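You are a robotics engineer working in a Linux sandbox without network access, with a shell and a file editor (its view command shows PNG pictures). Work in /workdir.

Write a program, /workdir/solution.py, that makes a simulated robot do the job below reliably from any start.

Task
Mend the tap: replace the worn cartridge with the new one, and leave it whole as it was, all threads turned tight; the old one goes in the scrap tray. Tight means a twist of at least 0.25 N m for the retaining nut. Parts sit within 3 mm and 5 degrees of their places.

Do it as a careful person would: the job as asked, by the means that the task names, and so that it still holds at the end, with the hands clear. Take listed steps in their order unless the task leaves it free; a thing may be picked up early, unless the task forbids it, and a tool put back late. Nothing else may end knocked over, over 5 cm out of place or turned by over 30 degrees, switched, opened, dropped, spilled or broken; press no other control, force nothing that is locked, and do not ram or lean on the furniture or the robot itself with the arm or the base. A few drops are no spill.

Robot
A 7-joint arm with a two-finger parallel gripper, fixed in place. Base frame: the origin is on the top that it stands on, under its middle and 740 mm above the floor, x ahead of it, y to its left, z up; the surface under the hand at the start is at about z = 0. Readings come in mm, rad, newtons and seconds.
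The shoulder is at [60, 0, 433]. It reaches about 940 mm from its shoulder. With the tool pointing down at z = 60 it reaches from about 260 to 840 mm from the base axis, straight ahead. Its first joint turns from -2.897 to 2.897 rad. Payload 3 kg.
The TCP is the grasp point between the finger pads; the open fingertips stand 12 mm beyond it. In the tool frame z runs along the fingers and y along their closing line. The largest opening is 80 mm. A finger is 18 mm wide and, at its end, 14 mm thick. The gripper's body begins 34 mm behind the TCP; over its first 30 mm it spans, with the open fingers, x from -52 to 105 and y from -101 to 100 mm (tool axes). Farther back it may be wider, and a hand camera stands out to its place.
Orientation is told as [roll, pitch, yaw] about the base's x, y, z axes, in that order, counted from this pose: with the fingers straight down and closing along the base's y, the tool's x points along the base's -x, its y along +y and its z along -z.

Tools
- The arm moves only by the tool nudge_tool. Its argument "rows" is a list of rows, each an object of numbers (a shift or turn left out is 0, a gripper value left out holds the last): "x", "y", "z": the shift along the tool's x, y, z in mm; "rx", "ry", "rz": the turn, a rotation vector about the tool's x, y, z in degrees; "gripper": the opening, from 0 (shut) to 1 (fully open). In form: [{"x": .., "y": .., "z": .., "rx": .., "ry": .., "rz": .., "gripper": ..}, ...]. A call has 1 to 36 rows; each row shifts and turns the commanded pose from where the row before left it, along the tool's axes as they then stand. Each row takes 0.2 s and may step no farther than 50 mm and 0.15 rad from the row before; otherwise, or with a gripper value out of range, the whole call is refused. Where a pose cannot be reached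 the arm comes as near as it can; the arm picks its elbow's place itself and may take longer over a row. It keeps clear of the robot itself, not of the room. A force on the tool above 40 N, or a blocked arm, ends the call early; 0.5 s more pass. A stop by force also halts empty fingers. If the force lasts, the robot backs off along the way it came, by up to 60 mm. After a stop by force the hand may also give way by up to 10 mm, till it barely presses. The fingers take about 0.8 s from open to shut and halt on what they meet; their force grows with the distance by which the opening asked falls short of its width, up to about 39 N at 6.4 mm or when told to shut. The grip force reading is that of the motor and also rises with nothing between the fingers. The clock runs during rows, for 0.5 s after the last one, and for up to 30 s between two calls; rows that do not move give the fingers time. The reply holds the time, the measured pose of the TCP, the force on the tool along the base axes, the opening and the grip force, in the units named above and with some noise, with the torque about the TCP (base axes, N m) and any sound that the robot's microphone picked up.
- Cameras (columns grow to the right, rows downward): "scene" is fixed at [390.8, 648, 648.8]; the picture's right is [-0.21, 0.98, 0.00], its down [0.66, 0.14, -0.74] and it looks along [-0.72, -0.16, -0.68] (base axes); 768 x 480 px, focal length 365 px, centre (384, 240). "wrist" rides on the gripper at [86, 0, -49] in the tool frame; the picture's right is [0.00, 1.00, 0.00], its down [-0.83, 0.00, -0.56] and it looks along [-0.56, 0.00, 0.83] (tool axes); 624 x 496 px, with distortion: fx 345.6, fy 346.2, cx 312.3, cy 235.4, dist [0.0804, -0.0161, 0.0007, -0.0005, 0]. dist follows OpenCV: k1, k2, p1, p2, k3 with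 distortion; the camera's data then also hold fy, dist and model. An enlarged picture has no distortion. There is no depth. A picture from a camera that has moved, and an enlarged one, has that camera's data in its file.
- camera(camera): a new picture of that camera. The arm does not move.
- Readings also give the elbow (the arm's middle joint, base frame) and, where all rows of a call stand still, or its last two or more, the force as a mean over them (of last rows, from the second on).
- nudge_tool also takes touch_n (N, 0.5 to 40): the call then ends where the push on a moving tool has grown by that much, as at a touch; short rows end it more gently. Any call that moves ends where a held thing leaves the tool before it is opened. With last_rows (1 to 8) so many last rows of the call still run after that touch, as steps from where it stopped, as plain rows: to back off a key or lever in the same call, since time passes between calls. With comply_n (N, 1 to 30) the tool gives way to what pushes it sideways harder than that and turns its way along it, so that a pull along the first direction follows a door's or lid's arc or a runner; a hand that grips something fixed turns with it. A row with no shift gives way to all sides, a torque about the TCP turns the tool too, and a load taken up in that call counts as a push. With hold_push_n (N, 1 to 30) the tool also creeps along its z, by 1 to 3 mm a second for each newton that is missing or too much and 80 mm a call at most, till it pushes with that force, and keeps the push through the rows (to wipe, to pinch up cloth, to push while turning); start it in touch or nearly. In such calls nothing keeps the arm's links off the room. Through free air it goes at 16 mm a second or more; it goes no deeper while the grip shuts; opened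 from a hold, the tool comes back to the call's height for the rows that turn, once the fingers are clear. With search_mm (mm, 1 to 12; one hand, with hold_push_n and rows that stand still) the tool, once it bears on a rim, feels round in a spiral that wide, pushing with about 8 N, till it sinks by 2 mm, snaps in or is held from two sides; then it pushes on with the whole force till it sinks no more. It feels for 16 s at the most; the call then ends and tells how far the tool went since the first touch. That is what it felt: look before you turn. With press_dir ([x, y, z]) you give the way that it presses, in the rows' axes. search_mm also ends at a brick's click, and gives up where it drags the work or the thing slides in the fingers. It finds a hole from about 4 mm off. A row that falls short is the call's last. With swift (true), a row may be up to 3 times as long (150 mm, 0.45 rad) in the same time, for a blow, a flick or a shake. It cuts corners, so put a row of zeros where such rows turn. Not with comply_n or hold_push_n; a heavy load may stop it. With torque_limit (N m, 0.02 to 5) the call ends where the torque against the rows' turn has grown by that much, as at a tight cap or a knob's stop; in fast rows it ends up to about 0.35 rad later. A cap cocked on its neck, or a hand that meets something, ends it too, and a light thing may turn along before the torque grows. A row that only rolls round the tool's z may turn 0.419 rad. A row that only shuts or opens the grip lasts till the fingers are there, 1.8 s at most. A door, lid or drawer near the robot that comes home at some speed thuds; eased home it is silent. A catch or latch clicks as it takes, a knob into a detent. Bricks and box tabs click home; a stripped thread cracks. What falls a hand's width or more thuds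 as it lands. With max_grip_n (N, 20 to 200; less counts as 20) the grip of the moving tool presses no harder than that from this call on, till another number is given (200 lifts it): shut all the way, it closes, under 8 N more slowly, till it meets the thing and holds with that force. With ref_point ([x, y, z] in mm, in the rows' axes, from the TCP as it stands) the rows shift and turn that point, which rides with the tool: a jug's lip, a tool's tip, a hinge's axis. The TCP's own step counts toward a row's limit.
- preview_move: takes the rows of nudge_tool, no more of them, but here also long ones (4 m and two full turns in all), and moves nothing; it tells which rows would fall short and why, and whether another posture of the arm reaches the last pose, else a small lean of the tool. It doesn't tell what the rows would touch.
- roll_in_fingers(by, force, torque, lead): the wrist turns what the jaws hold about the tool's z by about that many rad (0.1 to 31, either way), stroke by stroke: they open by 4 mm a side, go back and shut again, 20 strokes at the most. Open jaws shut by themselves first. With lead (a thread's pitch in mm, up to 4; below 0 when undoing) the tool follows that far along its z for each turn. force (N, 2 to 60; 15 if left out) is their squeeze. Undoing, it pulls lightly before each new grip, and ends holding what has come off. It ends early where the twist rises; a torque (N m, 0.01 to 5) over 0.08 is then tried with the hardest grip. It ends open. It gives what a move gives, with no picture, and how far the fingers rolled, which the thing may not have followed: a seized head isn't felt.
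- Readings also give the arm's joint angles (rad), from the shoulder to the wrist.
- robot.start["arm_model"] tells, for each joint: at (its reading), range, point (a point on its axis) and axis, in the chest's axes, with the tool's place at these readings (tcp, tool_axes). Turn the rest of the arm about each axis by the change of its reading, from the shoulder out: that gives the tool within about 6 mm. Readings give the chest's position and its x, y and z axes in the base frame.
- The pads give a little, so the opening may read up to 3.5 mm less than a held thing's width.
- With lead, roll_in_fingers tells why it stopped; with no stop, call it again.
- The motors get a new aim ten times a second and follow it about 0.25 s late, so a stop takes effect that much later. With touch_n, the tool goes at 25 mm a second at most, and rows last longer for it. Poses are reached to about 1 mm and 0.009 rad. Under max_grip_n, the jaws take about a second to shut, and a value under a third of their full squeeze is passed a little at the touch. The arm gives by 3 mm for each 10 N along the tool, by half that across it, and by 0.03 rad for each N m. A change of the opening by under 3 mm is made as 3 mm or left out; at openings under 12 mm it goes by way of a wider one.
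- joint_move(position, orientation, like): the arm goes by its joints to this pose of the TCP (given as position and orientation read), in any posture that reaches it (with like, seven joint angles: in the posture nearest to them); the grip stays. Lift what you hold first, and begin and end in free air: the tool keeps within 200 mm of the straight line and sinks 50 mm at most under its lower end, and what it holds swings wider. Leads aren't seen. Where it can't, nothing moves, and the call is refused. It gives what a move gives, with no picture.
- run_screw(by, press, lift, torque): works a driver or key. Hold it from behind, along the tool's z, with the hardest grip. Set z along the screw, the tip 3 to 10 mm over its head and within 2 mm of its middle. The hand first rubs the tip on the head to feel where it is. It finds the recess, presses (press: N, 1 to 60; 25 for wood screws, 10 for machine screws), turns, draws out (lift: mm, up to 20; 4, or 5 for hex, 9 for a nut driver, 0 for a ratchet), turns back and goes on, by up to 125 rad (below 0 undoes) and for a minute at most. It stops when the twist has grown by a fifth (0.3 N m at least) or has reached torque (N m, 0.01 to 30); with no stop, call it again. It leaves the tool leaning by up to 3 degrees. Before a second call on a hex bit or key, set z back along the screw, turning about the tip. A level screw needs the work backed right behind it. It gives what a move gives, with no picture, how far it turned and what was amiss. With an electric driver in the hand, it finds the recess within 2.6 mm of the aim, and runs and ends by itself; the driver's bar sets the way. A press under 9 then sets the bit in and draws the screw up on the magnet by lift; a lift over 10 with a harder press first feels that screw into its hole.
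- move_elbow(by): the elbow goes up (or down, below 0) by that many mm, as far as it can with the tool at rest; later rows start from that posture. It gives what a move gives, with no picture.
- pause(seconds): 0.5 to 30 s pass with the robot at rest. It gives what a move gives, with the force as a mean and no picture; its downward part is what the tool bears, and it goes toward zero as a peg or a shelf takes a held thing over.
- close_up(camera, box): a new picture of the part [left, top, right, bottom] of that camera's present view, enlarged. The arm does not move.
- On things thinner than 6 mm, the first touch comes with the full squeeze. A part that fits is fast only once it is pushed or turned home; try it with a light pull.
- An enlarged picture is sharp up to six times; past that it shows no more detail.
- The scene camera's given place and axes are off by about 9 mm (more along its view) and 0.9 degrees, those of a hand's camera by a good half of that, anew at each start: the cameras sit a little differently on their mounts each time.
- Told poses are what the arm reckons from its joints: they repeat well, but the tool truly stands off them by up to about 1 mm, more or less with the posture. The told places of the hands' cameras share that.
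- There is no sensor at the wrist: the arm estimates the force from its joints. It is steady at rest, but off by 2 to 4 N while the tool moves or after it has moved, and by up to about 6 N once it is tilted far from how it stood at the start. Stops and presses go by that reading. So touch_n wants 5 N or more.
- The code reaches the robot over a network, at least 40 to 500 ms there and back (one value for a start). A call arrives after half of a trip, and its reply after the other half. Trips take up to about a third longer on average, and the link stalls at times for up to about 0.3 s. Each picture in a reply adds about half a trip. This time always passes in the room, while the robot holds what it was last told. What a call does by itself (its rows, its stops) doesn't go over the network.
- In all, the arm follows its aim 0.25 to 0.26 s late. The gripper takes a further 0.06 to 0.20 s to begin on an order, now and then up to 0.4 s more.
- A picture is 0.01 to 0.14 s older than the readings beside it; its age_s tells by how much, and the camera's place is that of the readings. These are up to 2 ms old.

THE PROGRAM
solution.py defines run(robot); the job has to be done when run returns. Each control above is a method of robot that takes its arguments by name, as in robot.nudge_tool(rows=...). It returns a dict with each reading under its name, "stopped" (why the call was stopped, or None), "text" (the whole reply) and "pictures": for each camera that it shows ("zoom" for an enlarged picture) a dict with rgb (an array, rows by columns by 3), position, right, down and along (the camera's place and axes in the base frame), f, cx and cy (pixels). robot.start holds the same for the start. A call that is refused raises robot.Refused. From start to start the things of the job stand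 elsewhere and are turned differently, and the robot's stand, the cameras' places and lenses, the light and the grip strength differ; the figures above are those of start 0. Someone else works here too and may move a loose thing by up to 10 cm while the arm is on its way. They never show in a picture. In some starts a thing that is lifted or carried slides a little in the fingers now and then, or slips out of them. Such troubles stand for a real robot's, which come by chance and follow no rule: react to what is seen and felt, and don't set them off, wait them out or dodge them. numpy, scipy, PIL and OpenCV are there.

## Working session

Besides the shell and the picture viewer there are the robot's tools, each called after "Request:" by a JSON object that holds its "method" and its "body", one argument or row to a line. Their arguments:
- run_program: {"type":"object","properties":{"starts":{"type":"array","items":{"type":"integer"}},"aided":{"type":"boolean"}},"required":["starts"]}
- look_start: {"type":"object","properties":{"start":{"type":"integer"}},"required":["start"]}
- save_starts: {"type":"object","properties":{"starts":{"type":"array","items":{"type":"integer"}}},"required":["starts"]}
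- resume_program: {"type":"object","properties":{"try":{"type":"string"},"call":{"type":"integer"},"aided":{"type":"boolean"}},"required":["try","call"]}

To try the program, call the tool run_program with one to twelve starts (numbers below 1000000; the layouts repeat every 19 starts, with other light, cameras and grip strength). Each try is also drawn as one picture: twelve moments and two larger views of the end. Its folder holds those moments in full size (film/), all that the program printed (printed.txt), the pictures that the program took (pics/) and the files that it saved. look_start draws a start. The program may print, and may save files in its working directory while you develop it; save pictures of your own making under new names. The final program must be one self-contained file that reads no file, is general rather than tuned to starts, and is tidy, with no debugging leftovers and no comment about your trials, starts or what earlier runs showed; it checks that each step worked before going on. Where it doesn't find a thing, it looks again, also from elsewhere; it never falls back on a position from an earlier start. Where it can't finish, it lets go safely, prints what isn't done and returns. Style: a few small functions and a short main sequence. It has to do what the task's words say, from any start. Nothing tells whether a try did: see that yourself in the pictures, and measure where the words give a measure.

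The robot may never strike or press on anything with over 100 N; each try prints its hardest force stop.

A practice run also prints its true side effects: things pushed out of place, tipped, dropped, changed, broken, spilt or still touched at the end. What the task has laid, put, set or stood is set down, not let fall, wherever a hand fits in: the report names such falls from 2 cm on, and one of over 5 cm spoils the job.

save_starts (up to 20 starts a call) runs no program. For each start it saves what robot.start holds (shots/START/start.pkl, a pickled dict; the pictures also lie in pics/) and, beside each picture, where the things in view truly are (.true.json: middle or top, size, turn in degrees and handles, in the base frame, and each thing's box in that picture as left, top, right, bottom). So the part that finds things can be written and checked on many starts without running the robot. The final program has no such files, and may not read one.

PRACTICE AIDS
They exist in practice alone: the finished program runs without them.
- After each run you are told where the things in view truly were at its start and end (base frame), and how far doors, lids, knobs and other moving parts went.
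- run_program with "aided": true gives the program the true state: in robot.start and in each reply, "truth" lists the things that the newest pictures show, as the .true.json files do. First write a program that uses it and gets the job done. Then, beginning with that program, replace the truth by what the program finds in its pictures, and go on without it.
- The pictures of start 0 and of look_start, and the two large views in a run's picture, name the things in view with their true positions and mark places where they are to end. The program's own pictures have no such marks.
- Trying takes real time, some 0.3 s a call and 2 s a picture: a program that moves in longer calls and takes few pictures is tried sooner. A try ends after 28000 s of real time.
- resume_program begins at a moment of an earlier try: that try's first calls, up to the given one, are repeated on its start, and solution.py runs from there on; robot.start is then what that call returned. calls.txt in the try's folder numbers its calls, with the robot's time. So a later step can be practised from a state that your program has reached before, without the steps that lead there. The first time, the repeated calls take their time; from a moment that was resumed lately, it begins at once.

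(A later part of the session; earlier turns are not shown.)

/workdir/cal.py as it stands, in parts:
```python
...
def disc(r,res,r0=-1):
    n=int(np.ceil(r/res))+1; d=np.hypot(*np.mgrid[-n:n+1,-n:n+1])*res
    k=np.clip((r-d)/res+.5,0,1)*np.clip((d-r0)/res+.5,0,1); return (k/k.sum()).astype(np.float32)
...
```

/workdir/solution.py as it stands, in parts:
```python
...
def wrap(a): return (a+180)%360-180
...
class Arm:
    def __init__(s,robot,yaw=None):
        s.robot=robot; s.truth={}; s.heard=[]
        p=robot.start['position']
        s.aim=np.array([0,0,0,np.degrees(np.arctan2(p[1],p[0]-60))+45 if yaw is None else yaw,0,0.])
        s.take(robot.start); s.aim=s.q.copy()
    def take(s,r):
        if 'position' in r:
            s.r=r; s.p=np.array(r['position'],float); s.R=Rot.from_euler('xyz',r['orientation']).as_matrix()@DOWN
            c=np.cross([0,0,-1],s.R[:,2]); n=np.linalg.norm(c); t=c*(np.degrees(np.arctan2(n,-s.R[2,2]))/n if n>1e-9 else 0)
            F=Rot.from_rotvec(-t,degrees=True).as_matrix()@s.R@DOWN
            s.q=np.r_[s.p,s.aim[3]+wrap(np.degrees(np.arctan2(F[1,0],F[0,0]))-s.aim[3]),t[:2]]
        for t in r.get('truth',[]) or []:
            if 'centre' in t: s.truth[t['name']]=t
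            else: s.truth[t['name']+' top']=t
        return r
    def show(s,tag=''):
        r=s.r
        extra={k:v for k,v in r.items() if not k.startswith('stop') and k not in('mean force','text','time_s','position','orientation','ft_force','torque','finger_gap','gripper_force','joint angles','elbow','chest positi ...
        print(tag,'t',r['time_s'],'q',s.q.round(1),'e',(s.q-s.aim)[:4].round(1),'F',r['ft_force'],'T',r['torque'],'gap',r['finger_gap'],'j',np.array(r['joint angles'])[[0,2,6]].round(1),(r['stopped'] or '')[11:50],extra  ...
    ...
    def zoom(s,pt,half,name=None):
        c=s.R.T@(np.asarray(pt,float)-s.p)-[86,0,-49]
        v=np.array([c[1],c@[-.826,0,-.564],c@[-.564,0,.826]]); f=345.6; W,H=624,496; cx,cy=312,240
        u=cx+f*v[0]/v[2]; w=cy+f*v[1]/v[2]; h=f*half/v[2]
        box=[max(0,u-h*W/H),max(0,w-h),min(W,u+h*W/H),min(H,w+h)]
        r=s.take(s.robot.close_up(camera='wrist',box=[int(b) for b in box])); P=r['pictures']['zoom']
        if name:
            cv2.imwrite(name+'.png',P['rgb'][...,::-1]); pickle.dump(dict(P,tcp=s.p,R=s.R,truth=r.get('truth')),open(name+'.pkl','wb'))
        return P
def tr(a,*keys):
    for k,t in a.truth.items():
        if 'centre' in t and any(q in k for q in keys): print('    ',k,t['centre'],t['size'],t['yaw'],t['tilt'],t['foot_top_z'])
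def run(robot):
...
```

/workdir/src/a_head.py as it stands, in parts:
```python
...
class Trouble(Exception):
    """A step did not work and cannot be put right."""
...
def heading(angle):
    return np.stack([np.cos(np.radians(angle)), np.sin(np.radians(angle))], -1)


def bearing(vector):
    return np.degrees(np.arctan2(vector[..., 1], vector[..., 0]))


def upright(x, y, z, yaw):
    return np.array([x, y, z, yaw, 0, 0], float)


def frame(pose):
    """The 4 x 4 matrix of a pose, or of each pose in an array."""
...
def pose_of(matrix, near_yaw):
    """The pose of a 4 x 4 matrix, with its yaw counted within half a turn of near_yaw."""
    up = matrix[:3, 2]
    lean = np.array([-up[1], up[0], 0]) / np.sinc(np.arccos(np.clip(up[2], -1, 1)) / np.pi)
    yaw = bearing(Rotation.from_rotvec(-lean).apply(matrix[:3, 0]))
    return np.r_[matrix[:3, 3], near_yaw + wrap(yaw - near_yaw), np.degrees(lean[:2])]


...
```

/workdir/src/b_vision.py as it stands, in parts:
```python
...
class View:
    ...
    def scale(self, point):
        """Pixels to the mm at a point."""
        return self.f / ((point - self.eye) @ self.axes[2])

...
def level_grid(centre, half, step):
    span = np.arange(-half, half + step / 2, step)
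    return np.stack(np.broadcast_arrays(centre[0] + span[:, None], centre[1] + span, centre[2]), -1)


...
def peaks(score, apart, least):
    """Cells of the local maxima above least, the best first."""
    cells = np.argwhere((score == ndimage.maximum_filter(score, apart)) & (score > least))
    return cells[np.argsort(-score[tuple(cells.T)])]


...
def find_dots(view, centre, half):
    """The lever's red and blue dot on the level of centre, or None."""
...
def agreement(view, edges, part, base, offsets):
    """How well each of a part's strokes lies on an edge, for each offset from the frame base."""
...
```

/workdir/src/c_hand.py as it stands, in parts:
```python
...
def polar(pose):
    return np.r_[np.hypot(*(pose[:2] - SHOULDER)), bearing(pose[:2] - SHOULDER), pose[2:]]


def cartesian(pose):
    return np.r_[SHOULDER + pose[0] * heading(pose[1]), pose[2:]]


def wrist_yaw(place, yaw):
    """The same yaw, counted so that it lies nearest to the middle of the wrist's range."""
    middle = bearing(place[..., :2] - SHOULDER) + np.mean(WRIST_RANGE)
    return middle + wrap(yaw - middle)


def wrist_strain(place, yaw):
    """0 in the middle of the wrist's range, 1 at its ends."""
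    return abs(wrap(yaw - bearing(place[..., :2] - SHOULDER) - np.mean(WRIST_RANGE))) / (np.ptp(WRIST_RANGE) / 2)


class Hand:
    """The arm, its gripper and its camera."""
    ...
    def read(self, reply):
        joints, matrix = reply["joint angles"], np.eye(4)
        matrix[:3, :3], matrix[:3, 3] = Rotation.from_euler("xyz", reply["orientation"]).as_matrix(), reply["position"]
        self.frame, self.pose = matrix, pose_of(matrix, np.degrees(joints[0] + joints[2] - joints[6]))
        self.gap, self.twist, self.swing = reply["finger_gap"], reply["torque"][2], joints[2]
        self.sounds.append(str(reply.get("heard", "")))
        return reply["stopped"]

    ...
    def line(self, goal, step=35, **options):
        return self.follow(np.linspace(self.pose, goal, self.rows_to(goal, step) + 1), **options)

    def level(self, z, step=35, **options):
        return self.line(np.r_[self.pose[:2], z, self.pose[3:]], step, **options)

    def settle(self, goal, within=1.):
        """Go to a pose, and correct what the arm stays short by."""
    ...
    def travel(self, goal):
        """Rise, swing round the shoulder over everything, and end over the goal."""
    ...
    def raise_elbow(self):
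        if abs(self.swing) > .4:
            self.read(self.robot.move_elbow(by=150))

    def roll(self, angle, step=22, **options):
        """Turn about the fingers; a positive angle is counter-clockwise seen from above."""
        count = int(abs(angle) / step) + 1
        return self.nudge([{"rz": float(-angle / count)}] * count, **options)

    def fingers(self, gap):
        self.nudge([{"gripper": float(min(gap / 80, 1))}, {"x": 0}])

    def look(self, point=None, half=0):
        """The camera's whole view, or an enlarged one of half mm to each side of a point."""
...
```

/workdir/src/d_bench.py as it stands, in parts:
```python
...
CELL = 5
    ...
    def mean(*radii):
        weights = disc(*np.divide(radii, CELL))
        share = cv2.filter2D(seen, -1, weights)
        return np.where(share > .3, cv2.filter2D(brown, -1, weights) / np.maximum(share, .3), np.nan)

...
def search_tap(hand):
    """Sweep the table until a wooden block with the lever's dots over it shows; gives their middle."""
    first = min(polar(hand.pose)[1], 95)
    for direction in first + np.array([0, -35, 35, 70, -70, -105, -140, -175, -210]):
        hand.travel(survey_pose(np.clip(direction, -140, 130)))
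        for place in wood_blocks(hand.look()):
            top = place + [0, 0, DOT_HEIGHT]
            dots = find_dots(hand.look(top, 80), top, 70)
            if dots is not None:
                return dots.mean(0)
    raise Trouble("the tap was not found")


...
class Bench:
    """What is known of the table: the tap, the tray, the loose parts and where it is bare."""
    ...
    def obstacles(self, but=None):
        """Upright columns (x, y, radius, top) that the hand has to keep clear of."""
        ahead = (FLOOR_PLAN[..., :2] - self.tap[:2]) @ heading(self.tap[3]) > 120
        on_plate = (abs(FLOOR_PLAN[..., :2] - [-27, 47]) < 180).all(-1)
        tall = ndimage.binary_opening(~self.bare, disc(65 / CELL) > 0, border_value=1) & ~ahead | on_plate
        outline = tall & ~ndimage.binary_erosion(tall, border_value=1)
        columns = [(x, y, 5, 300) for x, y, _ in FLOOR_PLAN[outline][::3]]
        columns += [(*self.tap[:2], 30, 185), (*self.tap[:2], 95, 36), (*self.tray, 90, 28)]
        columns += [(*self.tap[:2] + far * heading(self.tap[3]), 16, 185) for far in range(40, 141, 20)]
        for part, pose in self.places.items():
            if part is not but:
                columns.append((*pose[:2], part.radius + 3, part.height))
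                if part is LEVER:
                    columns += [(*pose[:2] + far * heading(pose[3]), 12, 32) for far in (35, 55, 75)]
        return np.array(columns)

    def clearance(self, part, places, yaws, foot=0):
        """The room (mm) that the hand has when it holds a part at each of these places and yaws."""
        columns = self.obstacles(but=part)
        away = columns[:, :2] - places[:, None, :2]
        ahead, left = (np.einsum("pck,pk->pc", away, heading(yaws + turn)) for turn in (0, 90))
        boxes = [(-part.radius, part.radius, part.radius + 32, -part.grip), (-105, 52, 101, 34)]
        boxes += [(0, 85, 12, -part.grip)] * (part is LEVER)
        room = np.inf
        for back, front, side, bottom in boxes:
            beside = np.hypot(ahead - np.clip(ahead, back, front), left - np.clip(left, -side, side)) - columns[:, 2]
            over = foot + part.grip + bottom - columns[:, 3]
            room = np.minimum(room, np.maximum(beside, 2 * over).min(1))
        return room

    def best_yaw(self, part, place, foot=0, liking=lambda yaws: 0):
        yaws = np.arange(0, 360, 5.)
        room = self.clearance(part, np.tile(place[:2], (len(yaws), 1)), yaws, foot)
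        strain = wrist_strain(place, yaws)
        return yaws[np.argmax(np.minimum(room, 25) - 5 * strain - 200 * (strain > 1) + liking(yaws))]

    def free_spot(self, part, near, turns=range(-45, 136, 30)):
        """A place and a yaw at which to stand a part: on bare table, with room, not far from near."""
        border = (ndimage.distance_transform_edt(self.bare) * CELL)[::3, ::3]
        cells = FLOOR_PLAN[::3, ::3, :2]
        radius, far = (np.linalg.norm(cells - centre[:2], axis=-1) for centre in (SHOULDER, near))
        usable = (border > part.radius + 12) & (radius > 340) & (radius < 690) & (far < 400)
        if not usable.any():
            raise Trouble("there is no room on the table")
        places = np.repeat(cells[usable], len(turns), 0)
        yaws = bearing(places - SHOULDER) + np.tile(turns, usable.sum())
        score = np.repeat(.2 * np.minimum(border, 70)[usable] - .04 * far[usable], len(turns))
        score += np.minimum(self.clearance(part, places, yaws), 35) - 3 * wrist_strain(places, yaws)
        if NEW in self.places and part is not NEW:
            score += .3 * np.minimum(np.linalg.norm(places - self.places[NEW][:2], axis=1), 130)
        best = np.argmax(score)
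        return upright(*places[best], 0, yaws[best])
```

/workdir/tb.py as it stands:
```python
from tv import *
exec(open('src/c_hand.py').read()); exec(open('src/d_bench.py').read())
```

View /workdir/tmp/a.png

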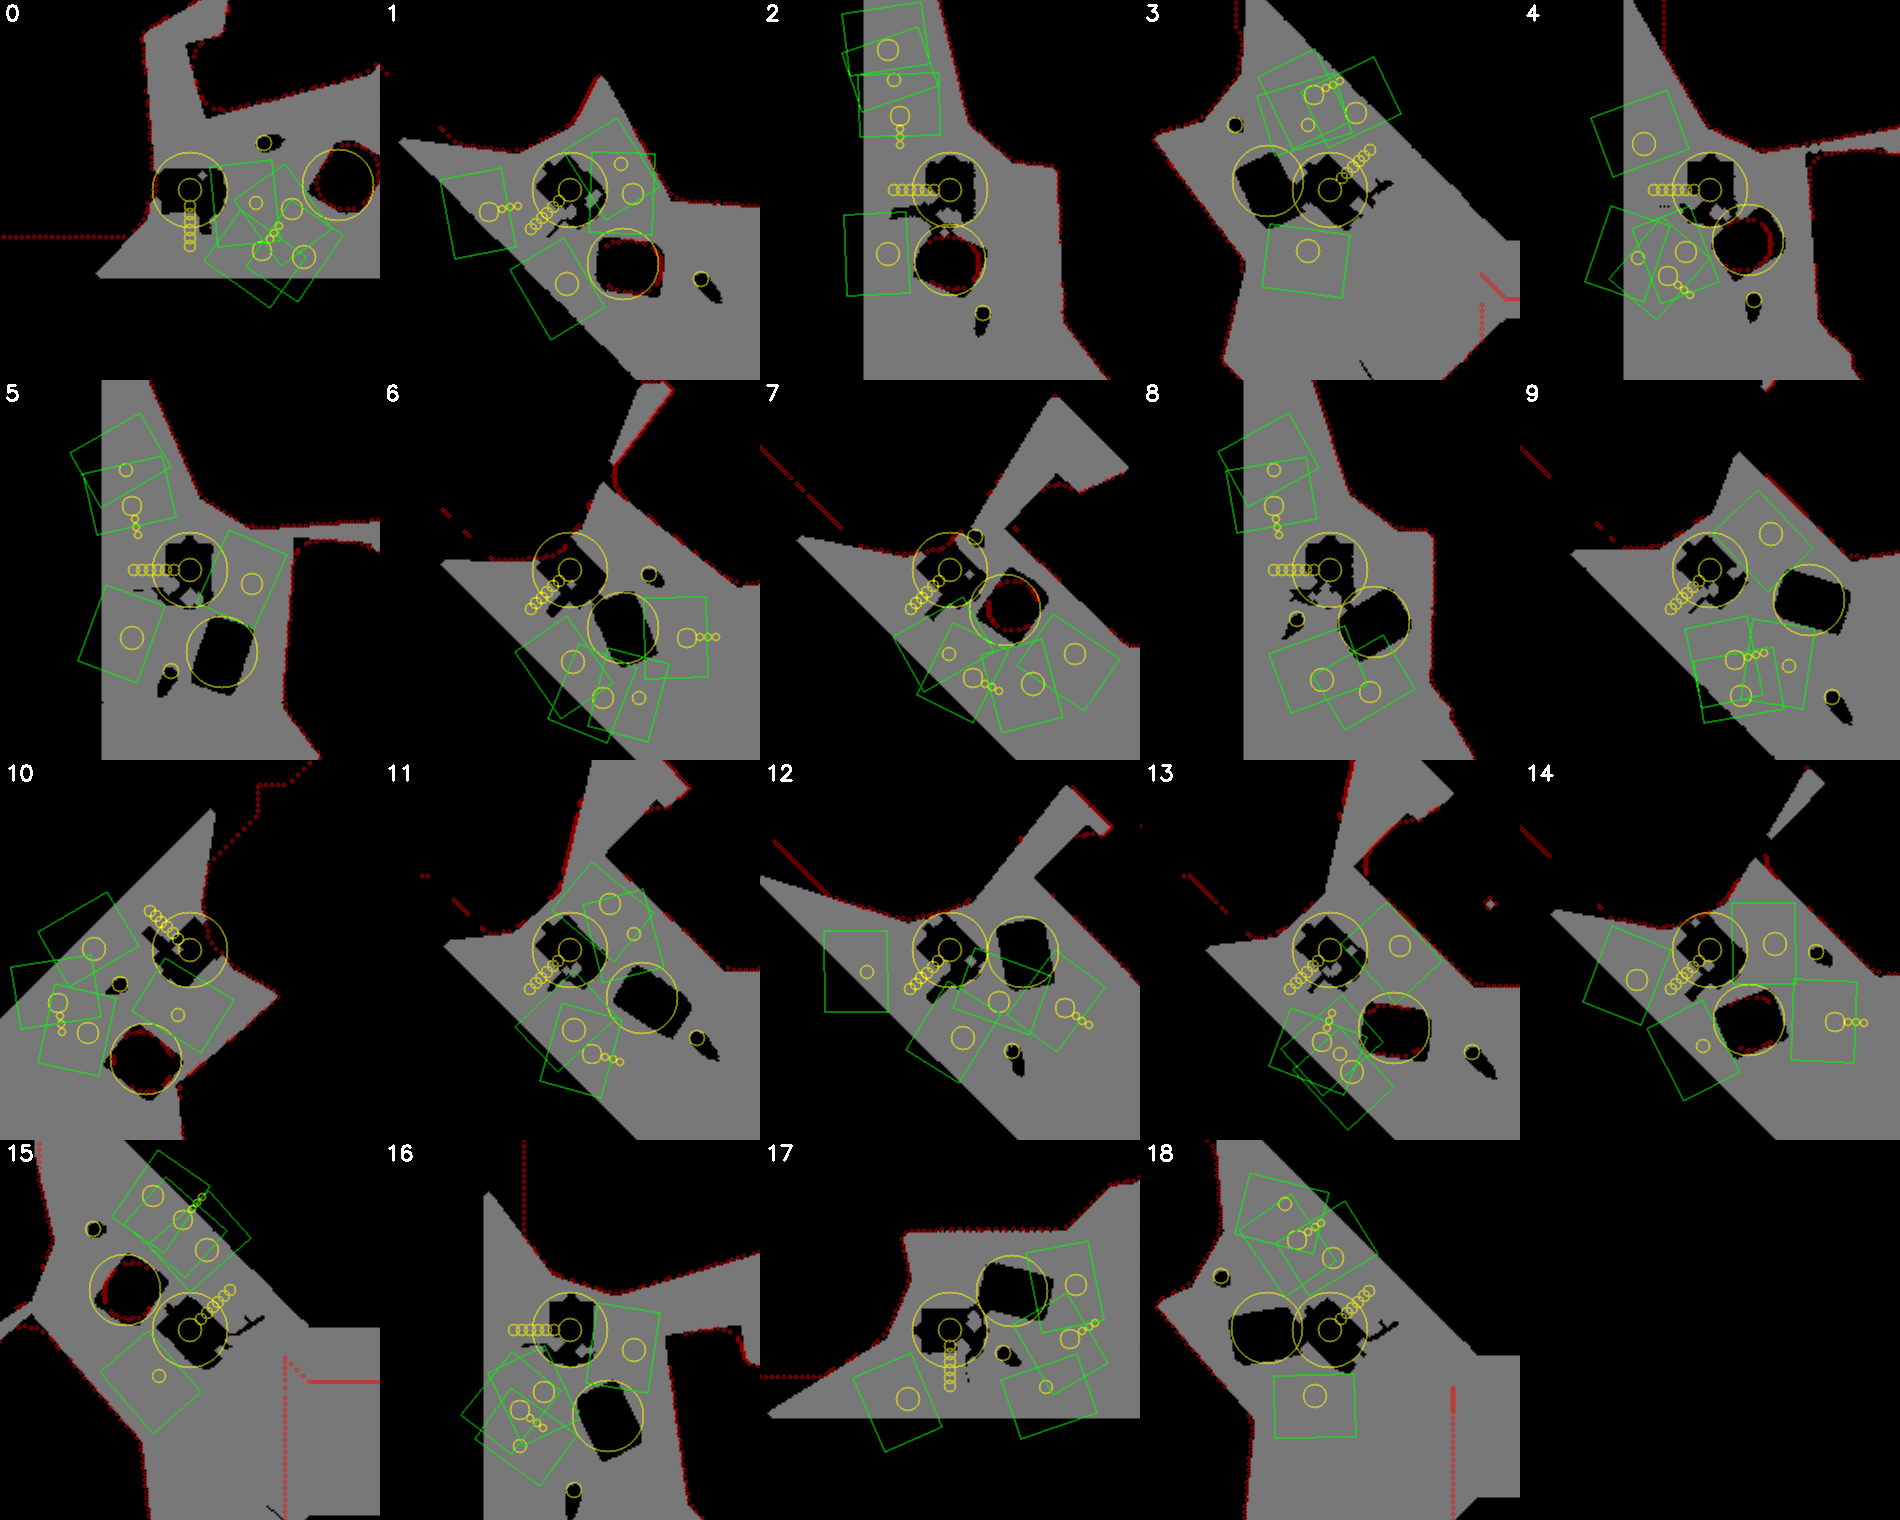

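```bash
cd /workdir; python3 - <<'E'
s=open('src/d_bench.py').read()
s=s.replace("find_dots(hand.look(top, 80), top, 70)","find_dots(hand.look(top, 105), top, 100)")
s=s.replace("""        tall = ndimage.binary_opening(~self.bare, disc(65 / CELL) > 0, border_value=1) & ~ahead | on_plate
""","""        tall = ndimage.binary_opening(~self.bare, disc(85 / CELL) > 0, border_value=1)
        tall = ndimage.binary_dilation(tall, iterations=25 // CELL, mask=~self.bare) & ~ahead | on_plate
""")
s=s.replace("(*self.tap[:2], 95, 36), (*self.tray, 90, 28)","(*self.tap[:2], 80, 36), (*self.tray, 85, 28)")
s=s.replace("(radius > 340) & (radius < 690)","(radius > 330) & (radius < 720)")
s=s.replace("        columns = self.obstacles(but=part)\n","        columns = self.obstacles(but=part)\n        columns = columns[columns[:, 3] > foot + 25]\n")
s=s.replace("columns[:, 3] > foot + 25]","(columns[:, :2] != self.tray).any(1) | (foot == 0)]")
open('src/d_bench.py','w').write(s)
E
cat > src/e_job.py <<'E'
# ---------------------------------------------------------------- locating parts

def candidates(view, part, centre, half):
    """Places within half mm of centre where the part may stand, the likeliest first."""
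    if part is LEVER:
        dots = find_dots(view, np.r_[centre[:2], LEVER.dots[0][2]], half)
        return [] if dots is None else [upright(*dots.mean(0)[:2], 0, bearing(dots[1] - dots[0]) - 90)]
    grid = level_grid([0, 0, 0], half, 2)
    edges, base = view.edges(1.2 * view.scale(np.r_[centre[:2], 0])), frame(upright(*centre[:2], 0, 0))
    score = agreement(view, edges, part, base, np.pad(grid.reshape(-1, 3), ((0, 0), (0, 3)))).mean(1)
    return [upright(*centre[:2] + grid[tuple(cell)][:2], 0, 0) for cell in peaks(score.reshape(grid.shape[:2]), 9, .5)[:3]]


def fit_standing(view, part, pose):
    """Fit a part that stands upright near pose; a cartridge may face any way."""
    matrix, score = fit(view, part, pose, [5, 5, 0, 4 * (part is LEVER), 0, 0])
    pose = pose_of(matrix, pose[3])
    if part.boxes:
        edges = view.edges(max(1, .3 * view.scale(pose[:3])))
        turned = [upright(*pose[:3], yaw) for yaw in range(0, 360, 3)]
        votes = [(agreement(view, edges, part, frame(p), np.zeros((1, 6))) - 1).sum() for p in turned]
        matrix, score = fit(view, part, turned[np.argmax(votes)], [1, 1, 0, 4, 0, 0])
        pose = pose_of(matrix, pose[3])
    return pose, score


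def watch_pose(place, yaw):
    """A pose from which the camera has a place in the middle of its view."""
    pose = polar(upright(*place[:2] - 40 * heading(yaw), HIGH, yaw))
    return cartesian(np.r_[np.clip(pose[0], 320, 740), pose[1:]])


def locate(bench, part):
    """Find where a part stands now, looking from several sides of where it was."""
    hand, last = bench.hand, bench.places[part]
    for turn in (0, 90, -45, 160):
        hand.travel(watch_pose(last, polar(last)[1] + turn))
        centre = np.r_[last[:2], part.height / 2]
        for guess in candidates(hand.look(centre, 125), part, centre, 120):
            pose, score = fit_standing(hand.look(guess[:3] + [0, 0, part.height / 2], 50), part, guess)
            if score > 2:
                bench.places[part] = pose
                return pose
    raise Trouble(f"the {part.name} was not found")


# ---------------------------------------------------------------- handling parts

def width(part):
    return 2 * part.radius


def over(part, pose):
    """The hand's pose for gripping a part that stands at pose."""
    return pose + [0, 0, part.grip, 0, 0, 0]


def grasp(hand, part, pose, grip):
    """Come down over a part that stands at pose and shut the fingers; gives the part's frame in the hand."""
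    hand.fingers(width(part) + 18)
    hand.travel(grip)
    grip = np.r_[grip[:3], wrist_yaw(grip, grip[3]), grip[4:]]
    hand.settle(np.r_[grip[:2], pose[2] + part.height + 25, grip[3:]])
    hand.look(pose[:3] + [0, 0, part.height / 2], 45)
    if hand.line(grip + [0, 0, 3, 0, 0, 0], touch_n=10):
        raise Trouble(f"the fingers met something by the {part.name}")
    hand.line(grip)
    held = np.linalg.inv(hand.frame) @ frame(pose)
    held[1, 3] = 0
    hand.fingers(0)
    return held


def holds(hand, part):
    return abs(hand.gap - width(part) + 1) < 4


def measure_held(hand, part, held):
    """Where the part sits in the hand now."""
    if not holds(hand, part):
        raise Trouble(f"the {part.name} slipped out")
    view = hand.look(hand.pose[:3] - [0, 0, part.grip / 4], 38)
    fit(view, part, pose_of(hand.frame @ held, 0), [2, 2, 2, 0, 0, 0])
    return held


def hand_pose(hand, held, pose):
    """The hand's pose that brings the held part to pose."""
    goal = pose_of(frame(pose) @ np.linalg.inv(held), 0)
    return np.r_[goal[:3], wrist_yaw(goal, goal[3]), goal[4:]]


def foot_height(hand, held):
    return (hand.frame @ held)[2, 3]


def let_go(hand, part):
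    hand.fingers(width(part) + 16)
    hand.level(HIGH)


def set_down(hand, part, held, spot):
    hand.travel(hand_pose(hand, held, spot))
    held = measure_held(hand, part, held)
    hand.settle(hand_pose(hand, held, spot + [0, 0, 8, 0, 0, 0]), 2)
    if not hand.level(hand.pose[2] - 16, 1.2, touch_n=5):
        raise Trouble(f"the {part.name} met no ground")
    let_go(hand, part)


def working_yaw(bench, part):
    """The hand's yaw for a part on the tap."""
    if part is LEVER:
        return bench.tap[3]
    return polar(bench.tap)[1] + (-45 if part is NUT else 45)


def take_off(bench, part):
    """Take a part off the tap; gives its frame in the hand."""
    hand = bench.hand
    pose = upright(*bench.tap[:2], part.seat, working_yaw(bench, part))
    held = grasp(hand, part, pose, over(part, pose))
    measure_held(hand, part, held)
    if part is NUT:
        unscrew(hand)
    elif hand.level(hand.pose[2] + 14, 2.5):
        raise Trouble(f"the {part.name} does not come off")
    hand.level(HIGH, 20)
    return measure_held(hand, part, held)


def new_bite(hand, angle, rise):
    """Open, turn the empty hand and grip the nut again."""
    hand.fingers(width(NUT) + 12)
    hand.roll(angle)
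    hand.raise_elbow()
    hand.line(rise)
    hand.fingers(0)


def unscrew(hand):
    start = hand.pose.copy()
    for stroke in range(1, 15):
        if hand.roll(180):
            raise Trouble("the nut does not turn")
        if stroke >= 8:
            z = hand.pose[2]
            if not hand.level(z + 8, 1, touch_n=8):
                return
            hand.level(z)
        new_bite(hand, -180, start + [0, 0, min(stroke, 8) * .75, 0, 0, 0])
    raise Trouble("the nut does not come off")


def screw_on(hand):
    start = hand.pose.copy()
    for stroke in range(1, 14):
        slack = hand.twist
        if hand.roll(-180, 22 if stroke < 8 else 4, torque_limit=.4):
            print("tight", stroke, hand.pose[3] - start[3], hand.twist - slack)
            return
        new_bite(hand, 180, start - [0, 0, min(stroke, 8) * .75 - 1, 0, 0, 0])
    raise Trouble("the nut does not get tight")


def pick_up(bench, part):
    """Find a part on the table and lift it; gives its frame in the hand."""
    hand, pose = bench.hand, locate(bench, part)
    if polar(pose)[0] > 755:
        direction = polar(pose)[1]
        held = grasp(hand, part, pose, np.r_[over(part, pose)[:3], direction + 180, 25 * heading(direction - 90)])
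        spot = bench.free_spot(part, pose, turns=[180])
        spot[3] += pose[3] - direction - 180
        set_down(hand, part, held, spot)
        bench.places[part] = spot
        pose = locate(bench, part)
    if part is LEVER:
        yaw = pose[3]
    elif part is NEW:
        yaw = bench.best_yaw(part, pose, liking=lambda yaws: -.08 * abs(wrap(yaws + 180 - pose[3]))
                             - 100 * (wrist_strain(bench.tap, yaws + bench.tap[3] - pose[3]) > 1))
    else:
        yaw = pose[3] = bench.best_yaw(part, pose)
    held = grasp(hand, part, pose, over(part, upright(*pose[:3], yaw)))
    measure_held(hand, part, held)
    del bench.places[part]
    hand.level(HIGH, 25)
    return measure_held(hand, part, held)


def insert(bench, part, held):
    """Lower a held part into its fit on the tap."""
    hand = bench.hand
    yaw = bench.tap[3] if part in (NEW, LEVER) else polar(bench.tap)[1] + (135 if part is NUT else 45)
    rest = part.seat + {NUT: 6, DOME: 1.5, LEVER: 1.5}.get(part, 0)
    hand.travel(hand_pose(hand, held, upright(*bench.tap[:2], 180, yaw)))
    for shift in ((0, 0), (1, 0), (-1, 0), (0, 1), (0, -1)):
        held = measure_held(hand, part, held)
        x, y = bench.tap[:2] + shift
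        for z, within in ((175, 1), (part.entry + 10, 1), (part.entry + 3, .35)):
            hand.settle(hand_pose(hand, held, upright(x, y, z, yaw)), within)
        hand.line(hand_pose(hand, held, upright(x, y, rest - 5, yaw)), 1.3, touch_n=5)
        print(part.name, shift, foot_height(hand, held) - rest)
        if foot_height(hand, held) < rest + 2.5:
            return
        hand.level(hand.pose[2] + 190 - foot_height(hand, held))
    raise Trouble(f"the {part.name} does not go in")


def press_home(bench, part):
    """Press the dome or the lever with the fingertips till it clicks."""
    hand, top = bench.hand, part.seat + part.height + 12
    hand.fingers(width(part) + 16)
    hand.level(top + 12)
    hand.fingers(30 if part is DOME else 0)
    hand.level(top + 5)
    hand.sounds.clear()
    hand.level(top - 12, 1, touch_n=28)
    print(part.name, hand.sounds, hand.pose[2] - top)
    hand.level(HIGH)


def height_on_tap(bench, part):
    """How far a part on the tap stands above its seat, and how sure that is."""
    hand = bench.hand
    pose = upright(*bench.tap[:2], part.seat, bench.tap[3])
    matrix, score = fit(hand.look(pose[:3] + [0, 0, part.height * .7], 40), part, pose, [1, 1, 4, 0, 0, 0])
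    return matrix[2, 3] - part.seat, score


def run(robot):
    hand = Hand(robot)
    bench = Bench(hand)
    for part in (LEVER, DOME, RING, NUT):
        spot = bench.free_spot(part, bench.tap)
        set_down(hand, part, take_off(bench, part), spot)
        bench.places[part] = spot
    set_down(hand, WORN, take_off(bench, WORN), upright(*bench.tray, 4, bench.best_yaw(WORN, bench.tray, 4)))
    for part in (NEW, NUT, RING, DOME, LEVER):
        insert(bench, part, pick_up(bench, part))
        if part is NUT:
            screw_on(hand)
        if part in (DOME, LEVER):
            press_home(bench, part)
        else:
            let_go(hand, part)
        print(part.name, height_on_tap(bench, part))
E
cat > src/debug.py <<'E'


# ================================================================ development wrapper (not in the final file)
import pickle, time, traceback, builtins, inspect, os
np.set_printoptions(precision=2, suppress=True, linewidth=200)
_log = open("log.txt", "w")
_state = dict(n=0, t=0, depth=0, truth={})
def _L(*a): builtins.print("%6.1f" % _state["t"], " " * _state["depth"], *a, file=_log, flush=True)
print = _L
def _short(v):
    if isinstance(v, Part): return v.name
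    if isinstance(v, View): return "pic%d" % v.picture.get("n", -1)
    if isinstance(v, np.ndarray): return ("M" + str(pose_of(v, 0)) if v.shape == (4, 4) else str(v)) if v.size <= 16 else "arr"
    if isinstance(v, (tuple, list)): return "(" + ", ".join(_short(x) for x in v[:6]) + ")"
    if isinstance(v, float): return "%.2f" % v
    return str(v) if isinstance(v, (int, str, bool, type(None), np.bool_)) else "_"
class _Proxy:
    def __init__(s, robot): s.r, s.start, s.Refused = robot, robot.start, robot.Refused
    def __getattr__(s, name):
        def call(**kw):
            r = getattr(s.r, name)(**kw); _state["n"] += 1; _state["t"] = r.get("time_s", _state["t"])
            if "position" in r: _state["last"] = r
            if name == "close_up":
                P = r["pictures"]["zoom"]; P["n"] = _state["n"]; last = _state.get("last", s.start)
                rec = dict(P, rgb=cv2.imencode(".jpg", P["rgb"], [cv2.IMWRITE_JPEG_QUALITY, 97, cv2.IMWRITE_JPEG_SAMPLING_FACTOR, cv2.IMWRITE_JPEG_SAMPLING_FACTOR_444])[1], tcp=last["position"], ori=last["orientation"], gap=last["finger_gap"], truth=r.get("truth"),
                           mount=_state["hand"].mount, stack=[f.function for f in inspect.stack()[1:6]], part=_state.get("part"))
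                pickle.dump(rec, open("p%d.pkl" % _state["n"], "wb"))
                tr = [t for t in r.get("truth") or [] if "centre" in t and "leaflet" not in t["name"] and _state["truth"].get(t["name"]) != t]
                _state["truth"].update({t["name"]: t for t in tr})
                _L("#%d pic" % _state["n"], *["| %s %s y%d t%d z%s" % (t["name"].split()[-1], t["centre"], t["yaw"], t["tilt"], t["foot_top_z"][0]) for t in tr])
            else:
                o = {k: v for k, v in kw.items() if k != "rows"}
                extra = {k[:25]: str(v)[:90] for k, v in r.items() if k not in ('mean force', 'text', 'time_s', 'position', 'orientation', 'ft_force', 'torque', 'finger_gap', 'gripper_force', 'joint angles', 'elbow', 'chest position', 'chest axes', 'pictures', 'truth', 'stopped', 'arm_model', "joints allow a turn about the tool's z of") and not k.startswith("stop")}
                j = r["joint angles"]; M = np.eye(4); M[:3, :3] = Rotation.from_euler("xyz", r["orientation"]).as_matrix(); M[:3, 3] = r["position"]
                _L("#%d %s%d" % (_state["n"], name[:6], len(kw.get("rows", []))), o or "", pose_of(M, np.degrees(j[0] + j[2] - j[6])).round(1), "F", r["ft_force"], "Tz", r["torque"][2], "gap", r["finger_gap"], "q3 %.1f" % j[2], (r["stopped"] or "")[:110], extra or "")
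            return r
        return call
def _trace(owner, name):
    f = getattr(owner, name) if owner else globals()[name]
    def g(*a, **k):
        for x in a:
            if isinstance(x, Part): _state["part"] = x.name
        quiet = name in ("fit", "find_dots", "candidates", "free_spot", "best_yaw")
        head = name + "(" + ", ".join(x for x in map(_short, a) if x != "_") + ")"
        if not quiet: _L(">", head)
        _state["depth"] += 1
        try: r = f(*a, **k)
        finally: _state["depth"] -= 1
        if quiet or r is not None: _L("<", head if quiet else name, "=", _short(r))
        return r
    setattr(owner, name, g) if owner else globals().__setitem__(name, g)
for _n, _f in list(globals().items()):
    if inspect.isfunction(_f) and not _n.startswith("_") and _n != "print" and (_n in ("fit", "find_dots", "candidates", "fit_standing") or (_f.__code__.co_varnames[:1] in (("hand",), ("bench",)) and _n not in ("holds", "hand_pose", "foot_height", "working_yaw"))): _trace(None, _n)
for _n in ("free_spot", "best_yaw"): _trace(Bench, _n)
_init = Hand.__init__
def _init2(s, robot): _state["hand"] = s; _init(s, robot)
Hand.__init__ = _init2
_run = run
def run(robot):
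    try: _run(_Proxy(robot)); builtins.print("returned")
    except Exception as e:
        _L(traceback.format_exc()); builtins.print("FAILED", repr(e), _state.get("part"))
E
cat > build.sh <<'E'
#!/bin/sh
cat src/[a-e]_*.py > final.py
if [ "$1" = final ]; then cp final.py solution.py; else cat final.py src/debug.py > solution.py; fi
python3 -m py_compile solution.py && wc -l final.py
E
chmod +x build.sh; ./build.sh; python3 t4.py | grep room | cut -c8-45 | paste - - 
```

```text
777 final.py
 [38. 34. 24. 31. 28.  8.] 1.1s	 [40. 31. 31. 17. 85. 51.] 1.1s
 [37. 36. 39. 48. 54. 34.] 1.0s	 [38. 37. 24. 33. 15. 27.] 1.3s
 [36. 46. 35. 30. 28. 21.] 1.2s	 [37. 45. 37. 30. 27. 24.] 1.4s
 [37. 38. 35. 33. 25. 26.] 1.2s	 [37. 44. 32. 28. -5. 27.] 1.2s
 [35. 37. 36. 33. 13. 26.] 1.2s	 [40. 36. 37. 37. 91. 36.] 1.2s
 [40. 38. 24. 32. 33. 33.] 1.2s	 [40. 33. 19. 16. 43. 47.] 1.3s
 [42. 44. 34. 33. 56. 34.] 1.0s	 [36. 34. 24. 18. 57. 67.] 1.2s
 [37. 36. 37. 22.  9. 28.] 1.1s	 [37. 36. 32. 27. 28. 50.] 1.3s
 [40. 36. 24. 23. 27. 52.] 1.3s	 [35. 40. 38. 33. 21. 27.] 1.0s
 [39. 38. 32. 34. -5. 31.] 1.3s	
```

Request:
{"method": "run_program", "body": {
  "starts": [19,21,26,28],
  "aided": true
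}}

```text
start 19: the program ran to its end; ended at 377 s after 224 calls; force stops 0; side effects: tap cartridge is still touched; picture: runs/021_start19/film.png
truly, at the start (base frame, mm): new cartridge middle [-4.0, 545.0, 37.0], turned 126.0 degrees; cover dome middle [114.0, 360.0, 126.0], turned 90.0 degrees; mixer lever middle [144.0, 360.0, 167.0], turned 90.0 degrees; scrap tray top [80.0, 736.0, 4.0], turned -31.0 degrees
truly, at the end (base frame, mm): new cartridge middle [116.0, 359.0, 224.0], turned 84.0 degrees; limiter ring middle [296.0, 254.0, 5.0], turned 72.0 degrees; retaining nut middle [294.0, 509.0, 14.0], turned -133.0 degrees; cover dome middle [266.0, 646.0, 22.0], turned 55.0 degrees; mixer lever middle [193.0, 571.0, 15.0], turned -121.0 degrees; worn cartridge middle [82.0, 740.0, 41.0], turned 54.0 degrees; scrap tray top [80.0, 736.0, 4.0], turned -31.0 degrees; tap leaflet middle [-213.0, 575.0, 133.0], turned 105.0 degrees; scrap tray middle [80.0, 736.0, 14.0], turned -31.0 degrees
FAILED Trouble('the new cartridge does not go in') new cartridge

start 21: the program ran to its end; ended at 327 s after 187 calls; force stops 0; side effects: none; picture: runs/021_start21/film.png
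truly, at the start (base frame, mm): new cartridge middle [668.0, -182.0, 37.0], turned -41.0 degrees; cover dome middle [360.0, -264.0, 126.0], turned 0.0 degrees; mixer lever middle [360.0, -294.0, 167.0], turned 0.0 degrees; scrap tray top [529.0, -261.0, 4.0], turned -114.0 degrees
truly, at the end (base frame, mm): new cartridge middle [386.0, -159.0, 16.0], turned 58.0 degrees; limiter ring middle [86.0, -330.0, 5.0], turned -44.0 degrees; retaining nut middle [536.0, -419.0, 14.0], turned 150.0 degrees; cover dome middle [386.0, -89.0, 22.0], turned 80.0 degrees; mixer lever middle [206.0, -342.0, 15.0], turned 94.0 degrees; worn cartridge middle [539.0, -256.0, 41.0], turned 11.0 degrees; scrap tray top [529.0, -261.0, 4.0], turned -114.0 degrees; scrap tray middle [529.0, -261.0, 14.0], turned -114.0 degrees; tap leaflet middle [471.0, 104.0, 133.0], turned 2.0 degrees
FAILED Trouble('the new cartridge slipped out') new cartridge

start 26: the program ran to its end; ended at 346 s after 229 calls; force stops 0; side effects: tap cartridge is still touched; picture: runs/021_start26/film.png
truly, at the start (base frame, mm): new cartridge middle [288.0, 201.0, 37.0], turned -16.0 degrees; cover dome middle [370.0, 139.0, 126.0], turned 45.0 degrees; mixer lever middle [392.0, 117.0, 167.0], turned 45.0 degrees; scrap tray top [450.0, 287.0, 4.0], turned -35.0 degrees; scrap tray middle [450.0, 287.0, 14.0], turned -35.0 degrees; tap leaflet middle [339.0, 488.0, 133.0], turned 46.0 degrees
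truly, at the end (base frame, mm): new cartridge middle [370.0, 137.0, 226.0], turned -40.0 degrees; limiter ring middle [566.0, 377.0, 5.0], turned 33.0 degrees; retaining nut middle [670.0, 330.0, 14.0], turned 134.0 degrees; cover dome middle [386.0, -61.0, 22.0], turned 11.0 degrees; mixer lever middle [638.0, 207.0, 15.0], turned 153.0 degrees; worn cartridge middle [450.0, 286.0, 41.0], turned 111.0 degrees; scrap tray top [450.0, 287.0, 4.0], turned -35.0 degrees; scrap tray middle [450.0, 287.0, 14.0], turned -35.0 degrees; tap leaflet middle [339.0, 488.0, 133.0], turned 46.0 degrees
FAILED Trouble('the new cartridge does not go in') new cartridge

start 28: the program ran to its end; ended at 302 s after 175 calls; force stops 0; side effects: none; picture: runs/021_start28/film.png
truly, at the start (base frame, mm): new cartridge middle [689.0, 513.0, 37.0], turned 20.0 degrees; cover dome middle [371.0, 209.0, 126.0], turned 45.0 degrees; mixer lever middle [392.0, 188.0, 167.0], turned 45.0 degrees; scrap tray top [440.0, 451.0, 4.0], turned -107.0 degrees; scrap tray middle [440.0, 451.0, 14.0], turned -107.0 degrees
truly, at the end (base frame, mm): new cartridge middle [687.0, 514.0, 37.0], turned 42.0 degrees; limiter ring middle [596.0, 195.0, 5.0], turned 90.0 degrees; retaining nut middle [281.0, 361.0, 14.0], turned -170.0 degrees; cover dome middle [402.0, 31.0, 22.0], turned 16.0 degrees; mixer lever middle [572.0, 314.0, 15.0], turned -166.0 degrees; worn cartridge middle [442.0, 445.0, 41.0], turned 61.0 degrees; scrap tray top [440.0, 451.0, 4.0], turned -107.0 degrees; scrap tray middle [440.0, 451.0, 14.0], turned -107.0 degrees
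FAILED Trouble('the new cartridge slipped out') new cartridge
```

```bash
cd /workdir
for s in 21 28; do echo == $s; sed -n '/> pick_up/,$p' runs/021_start$s/log.txt | cut -c1-250 | grep -v "^  \|Traceback" | head -60 ; sed -n '/> pick_up/,$p' runs/021_start$s/log.txt | cut -c1-230 | head -0; done
```

```text
== 21
 296.4  > pick_up(new cartridge)
 296.4   > locate(new cartridge)
 297.6    #172 move_e0 {'by': 150} [ 535.4 -254.2  234.9   15.     0.2   -0.5] F [1.4, -0.4, -1.2] Tz -0.14 gap 51.1 q3 0.4  {'out of reach, approached ': 'row 1'}
 299.4    #173 nudge_5  [ 621.7 -173.5  235.4  -17.4   -0.4    0.1] F [1.9, -1.3, 0.0] Tz 0.12 gap 51.1 q3 0.3  
 299.4    #174 pic | cartridge [538.0, -256.0, 41.0] y12 t0 z4.0
 299.4    < candidates(pic174, new cartridge, [ 660. -185.   37.], 120) = ([ 666. -181.    0.    0.    0.    0.], [ 692. -191.    0.    0.    0.    0.], [ 562. -175.    0.    0.    0.    0.])
 299.4    #175 pic
 299.4    > fit_standing(pic175, new cartridge, [ 666. -181.    0.    0.    0.    0.])
 299.4     < fit(pic175, new cartridge, [ 666. -181.    0.    0.    0.    0.], (5, 5, 0, 0, 0, 0)) = (M[ 666.63 -181.59    0.      0.     -0.      0.  ], 2.73)
 299.4     < fit(pic175, new cartridge, [ 666.63 -181.59    0.     45.      0.      0.  ], (1, 1, 0, 4, 0, 0)) = (M[ 666.89 -181.6     0.     44.78   -0.      0.  ], 3.19)
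 299.4    < fit_standing = ([ 666.89 -181.6     0.     44.78   -0.      0.  ], 3.19)
 299.4   < locate = [ 666.89 -181.6     0.     44.78   -0.      0.  ]
 299.4   < best_yaw(new cartridge, [ 666.89 -181.6     0.     44.78   -0.      0.  ]) = 245.00
 299.4   > grasp(new cartridge, [ 666.89 -181.6     0.     44.78   -0.      0.  ], [ 666.89 -181.6    43.5   245.      0.      0.  ])
 303.6    #176 nudge_2  [ 622.2 -173.   235.2  -17.1   -0.3    0.1] F [1.7, -1.2, 0.6] Tz 0.01 gap 54.0 q3 0.3  
 307.0    #177 nudge_13  [ 667.  -182.1  235.4 -115.2    0.1    0. ] F [0.2, -1.4, 0.2] Tz -0.05 gap 54.0 q3 0.0  
 308.7    #178 nudge_4  [ 666.9 -181.5   99.1 -115.     0.    -0.3] F [1.4, -0.5, -0.1] Tz -0.13 gap 54.0 q3 0.0  
 308.7    #179 pic
 312.1    #180 nudge_2 {'touch_n': 10} [ 666.9 -181.4   45.7 -115.     0.1   -0.2] F [0.6, -1.1, -0.4] Tz 0.15 gap 54.0 q3 0.0  
 313.1    #181 nudge_1  [ 666.7 -182.2   44.  -115.    -0.2    0.5] F [0.7, -0.1, -0.1] Tz 0.08 gap 54.0 q3 0.0  
 314.9    #182 nudge_2  [ 666.9 -181.7   43.8 -114.9   -0.2    0.5] F [0.8, 0.0, 0.2] Tz 0.1 gap 33.7 q3 0.0  
 314.9   < grasp = M[ -0.93   0.   -43.99 159.77   0.4    0.4 ]
 314.9   > measure_held(new cartridge, M[ -0.93   0.   -43.99 159.77   0.4    0.4 ])
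 314.9    #183 pic | cartridge [666.0, -182.0, 37.0] y-40 t0 z0.0
 314.9    < fit(pic183, new cartridge, [ 666.88 -181.     -0.2    44.84    0.     -0.  ], (2, 2, 2, 0, 0, 0)) = (M[ 664.05 -184.92   -0.48   44.84    0.     -0.  ], 1.84)
 314.9   < measure_held = M[ -0.93   0.   -43.99 159.77   0.4    0.4 ]
 318.4   #184 nudge_8  [ 665.1 -181.7  234.2 -114.9   -0.2    0.5] F [2.2, -0.7, -1.1] Tz -0.01 gap 33.7 q3 0.0  
 318.4   > measure_held(new cartridge, M[ -0.93   0.   -43.99 159.77   0.4    0.4 ])
 318.4    #185 pic | cartridge [666.0, -182.0, 228.0] y-40 t0 z191.0
 318.4    < fit(pic185, new cartridge, [ 665.08 -181.    190.2    44.84    0.     -0.  ], (2, 2, 2, 0, 0, 0)) = (M[ 663.77 -184.61  188.56   44.84    0.     -0.  ], 2.55)
 318.4   < measure_held = M[ -0.93   0.   -43.99 159.77   0.4    0.4 ]
 318.4  < pick_up = M[ -0.93   0.   -43.99 159.77   0.4    0.4 ]
 318.4  > insert(new cartridge, M[ -0.93   0.   -43.99 159.77   0.4    0.4 ])
 323.0   #186 nudge_29  [ 516.2 -249.7  234.5   -6.1    0.1   -0. ] F [0.0, -1.0, 0.4] Tz -0.02 gap 11.1 q3 0.3 stopped in row 15: the held thing left the tool; the commanded pose is now the measured one 
 326.8   #187 nudge_15  [ 358.1 -263.5  235.6  110.4    0.3   -0.4] F [1.4, -1.5, 0.0] Tz -0.04 gap 0.0 q3 0.4  
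 326.8   > measure_held(new cartridge, M[ -0.93   0.   -43.99 159.77   0.4    0.4 ])
<run_path>.Trouble: the new cartridge slipped out

== 28
 277.6  > pick_up(new cartridge)
 277.6   > locate(new cartridge)
 279.8    #163 nudge_7  [633.7 467.7 234.4  39.    0.5   0.2] F [-1.5, 0.0, -1.0] Tz -0.16 gap 50.7 q3 0.1  
 279.8    #164 pic
 279.8    < candidates(pic164, new cartridge, [680. 505.  37.], 120) = ([688. 513.   0.   0.   0.   0.], [712. 529.   0.   0.   0.   0.], [680. 555.   0.   0.   0.   0.])
 279.8    #165 pic
 279.8    > fit_standing(pic165, new cartridge, [688. 513.   0.   0.   0.   0.])
 279.8     < fit(pic165, new cartridge, [688. 513.   0.   0.   0.   0.], (5, 5, 0, 0, 0, 0)) = (M[687.21 513.39   0.     0.    -0.     0.  ], 2.38)
 279.8     < fit(pic165, new cartridge, [687.21 513.39   0.   294.     0.     0.  ], (1, 1, 0, 4, 0, 0)) = (M[687.19 514.03   0.   -65.74  -0.     0.  ], 3.38)
 279.8    < fit_standing = ([687.19 514.03   0.   -65.74  -0.     0.  ], 3.38)
 279.8   < locate = [687.19 514.03   0.   -65.74  -0.     0.  ]
 279.8   > grasp(new cartridge, [687.19 514.03   0.   -65.74  -0.     0.  ], [687.19 514.03  43.5  219.34  15.85 -19.34])
 283.7    #166 nudge_2  [633.4 467.4 234.4  39.2   0.6  -0.1] F [-1.3, -0.1, -1.3] Tz -0.18 gap 53.6 q3 0.1  
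 289.1    #167 nudge_23  [687.9 514.6 235.6 219.9  15.6 -19.4] F [-1.7, 1.4, -0.6] Tz -0.07 gap 53.6 q3 0.6  
 290.6    #168 move_e0 {'by': 150} [687.4 515.  235.  219.6  15.7 -19.2] F [-0.9, 0.6, -0.6] Tz -0.12 gap 53.6 q3 0.3  {'out of reach, approached ': 'row 1'}
 292.4    #169 nudge_4  [686.5 514.1  99.4 219.1  15.7 -19.5] F [-0.9, 0.4, -1.0] Tz -0.13 gap 53.6 q3 0.2  
 292.4    #170 pic
 295.6    #171 nudge_2 {'touch_n': 10} [687.7 513.7  45.7 219.5  15.8 -19.3] F [0.2, 0.4, -0.6] Tz -0.28 gap 53.6 q3 0.2  
 296.6    #172 nudge_1  [687.1 514.   44.3 219.1  16.  -19.2] F [0.5, -0.3, -0.9] Tz -0.21 gap 53.6 q3 0.2  
 298.0    #173 nudge_2  [687.2 513.9  44.5 219.2  16.  -19.2] F [0.5, 0.1, -0.6] Tz -0.24 gap 33.8 q3 0.2  
 298.0   < grasp = M[ 18.62   0.   -40.19  75.17   0.38 -24.98]
 298.0   < free_spot(new cartridge, [687.19 514.03   0.   -65.74  -0.     0.  ]) = [595.  480.    0.  221.9   0.    0. ]
 298.0   > set_down(new cartridge, M[ 18.62   0.   -40.19  75.17   0.38 -24.98], [595.   480.     0.   -63.18   0.     0.  ])
 300.2    #174 nudge_6  [687.6 514.1 233.7 219.2  16.  -19.2] F [-0.3, 1.2, -1.6] Tz -0.18 gap 0.0 q3 0.3 stopped in row 6: the held thing left the tool; the commanded pose is now the measured one {'heard': 'thud'}
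 301.8    #175 nudge_3  [596.  479.3 234.5 221.7  16.9 -18.7] F [-0.3, -0.6, -1.4] Tz -0.17 gap 0.0 q3 0.3  
 301.8    > measure_held(new cartridge, M[ 18.62   0.   -40.19  75.17   0.38 -24.98])
<run_path>.Trouble: the new cartridge slipped out
```

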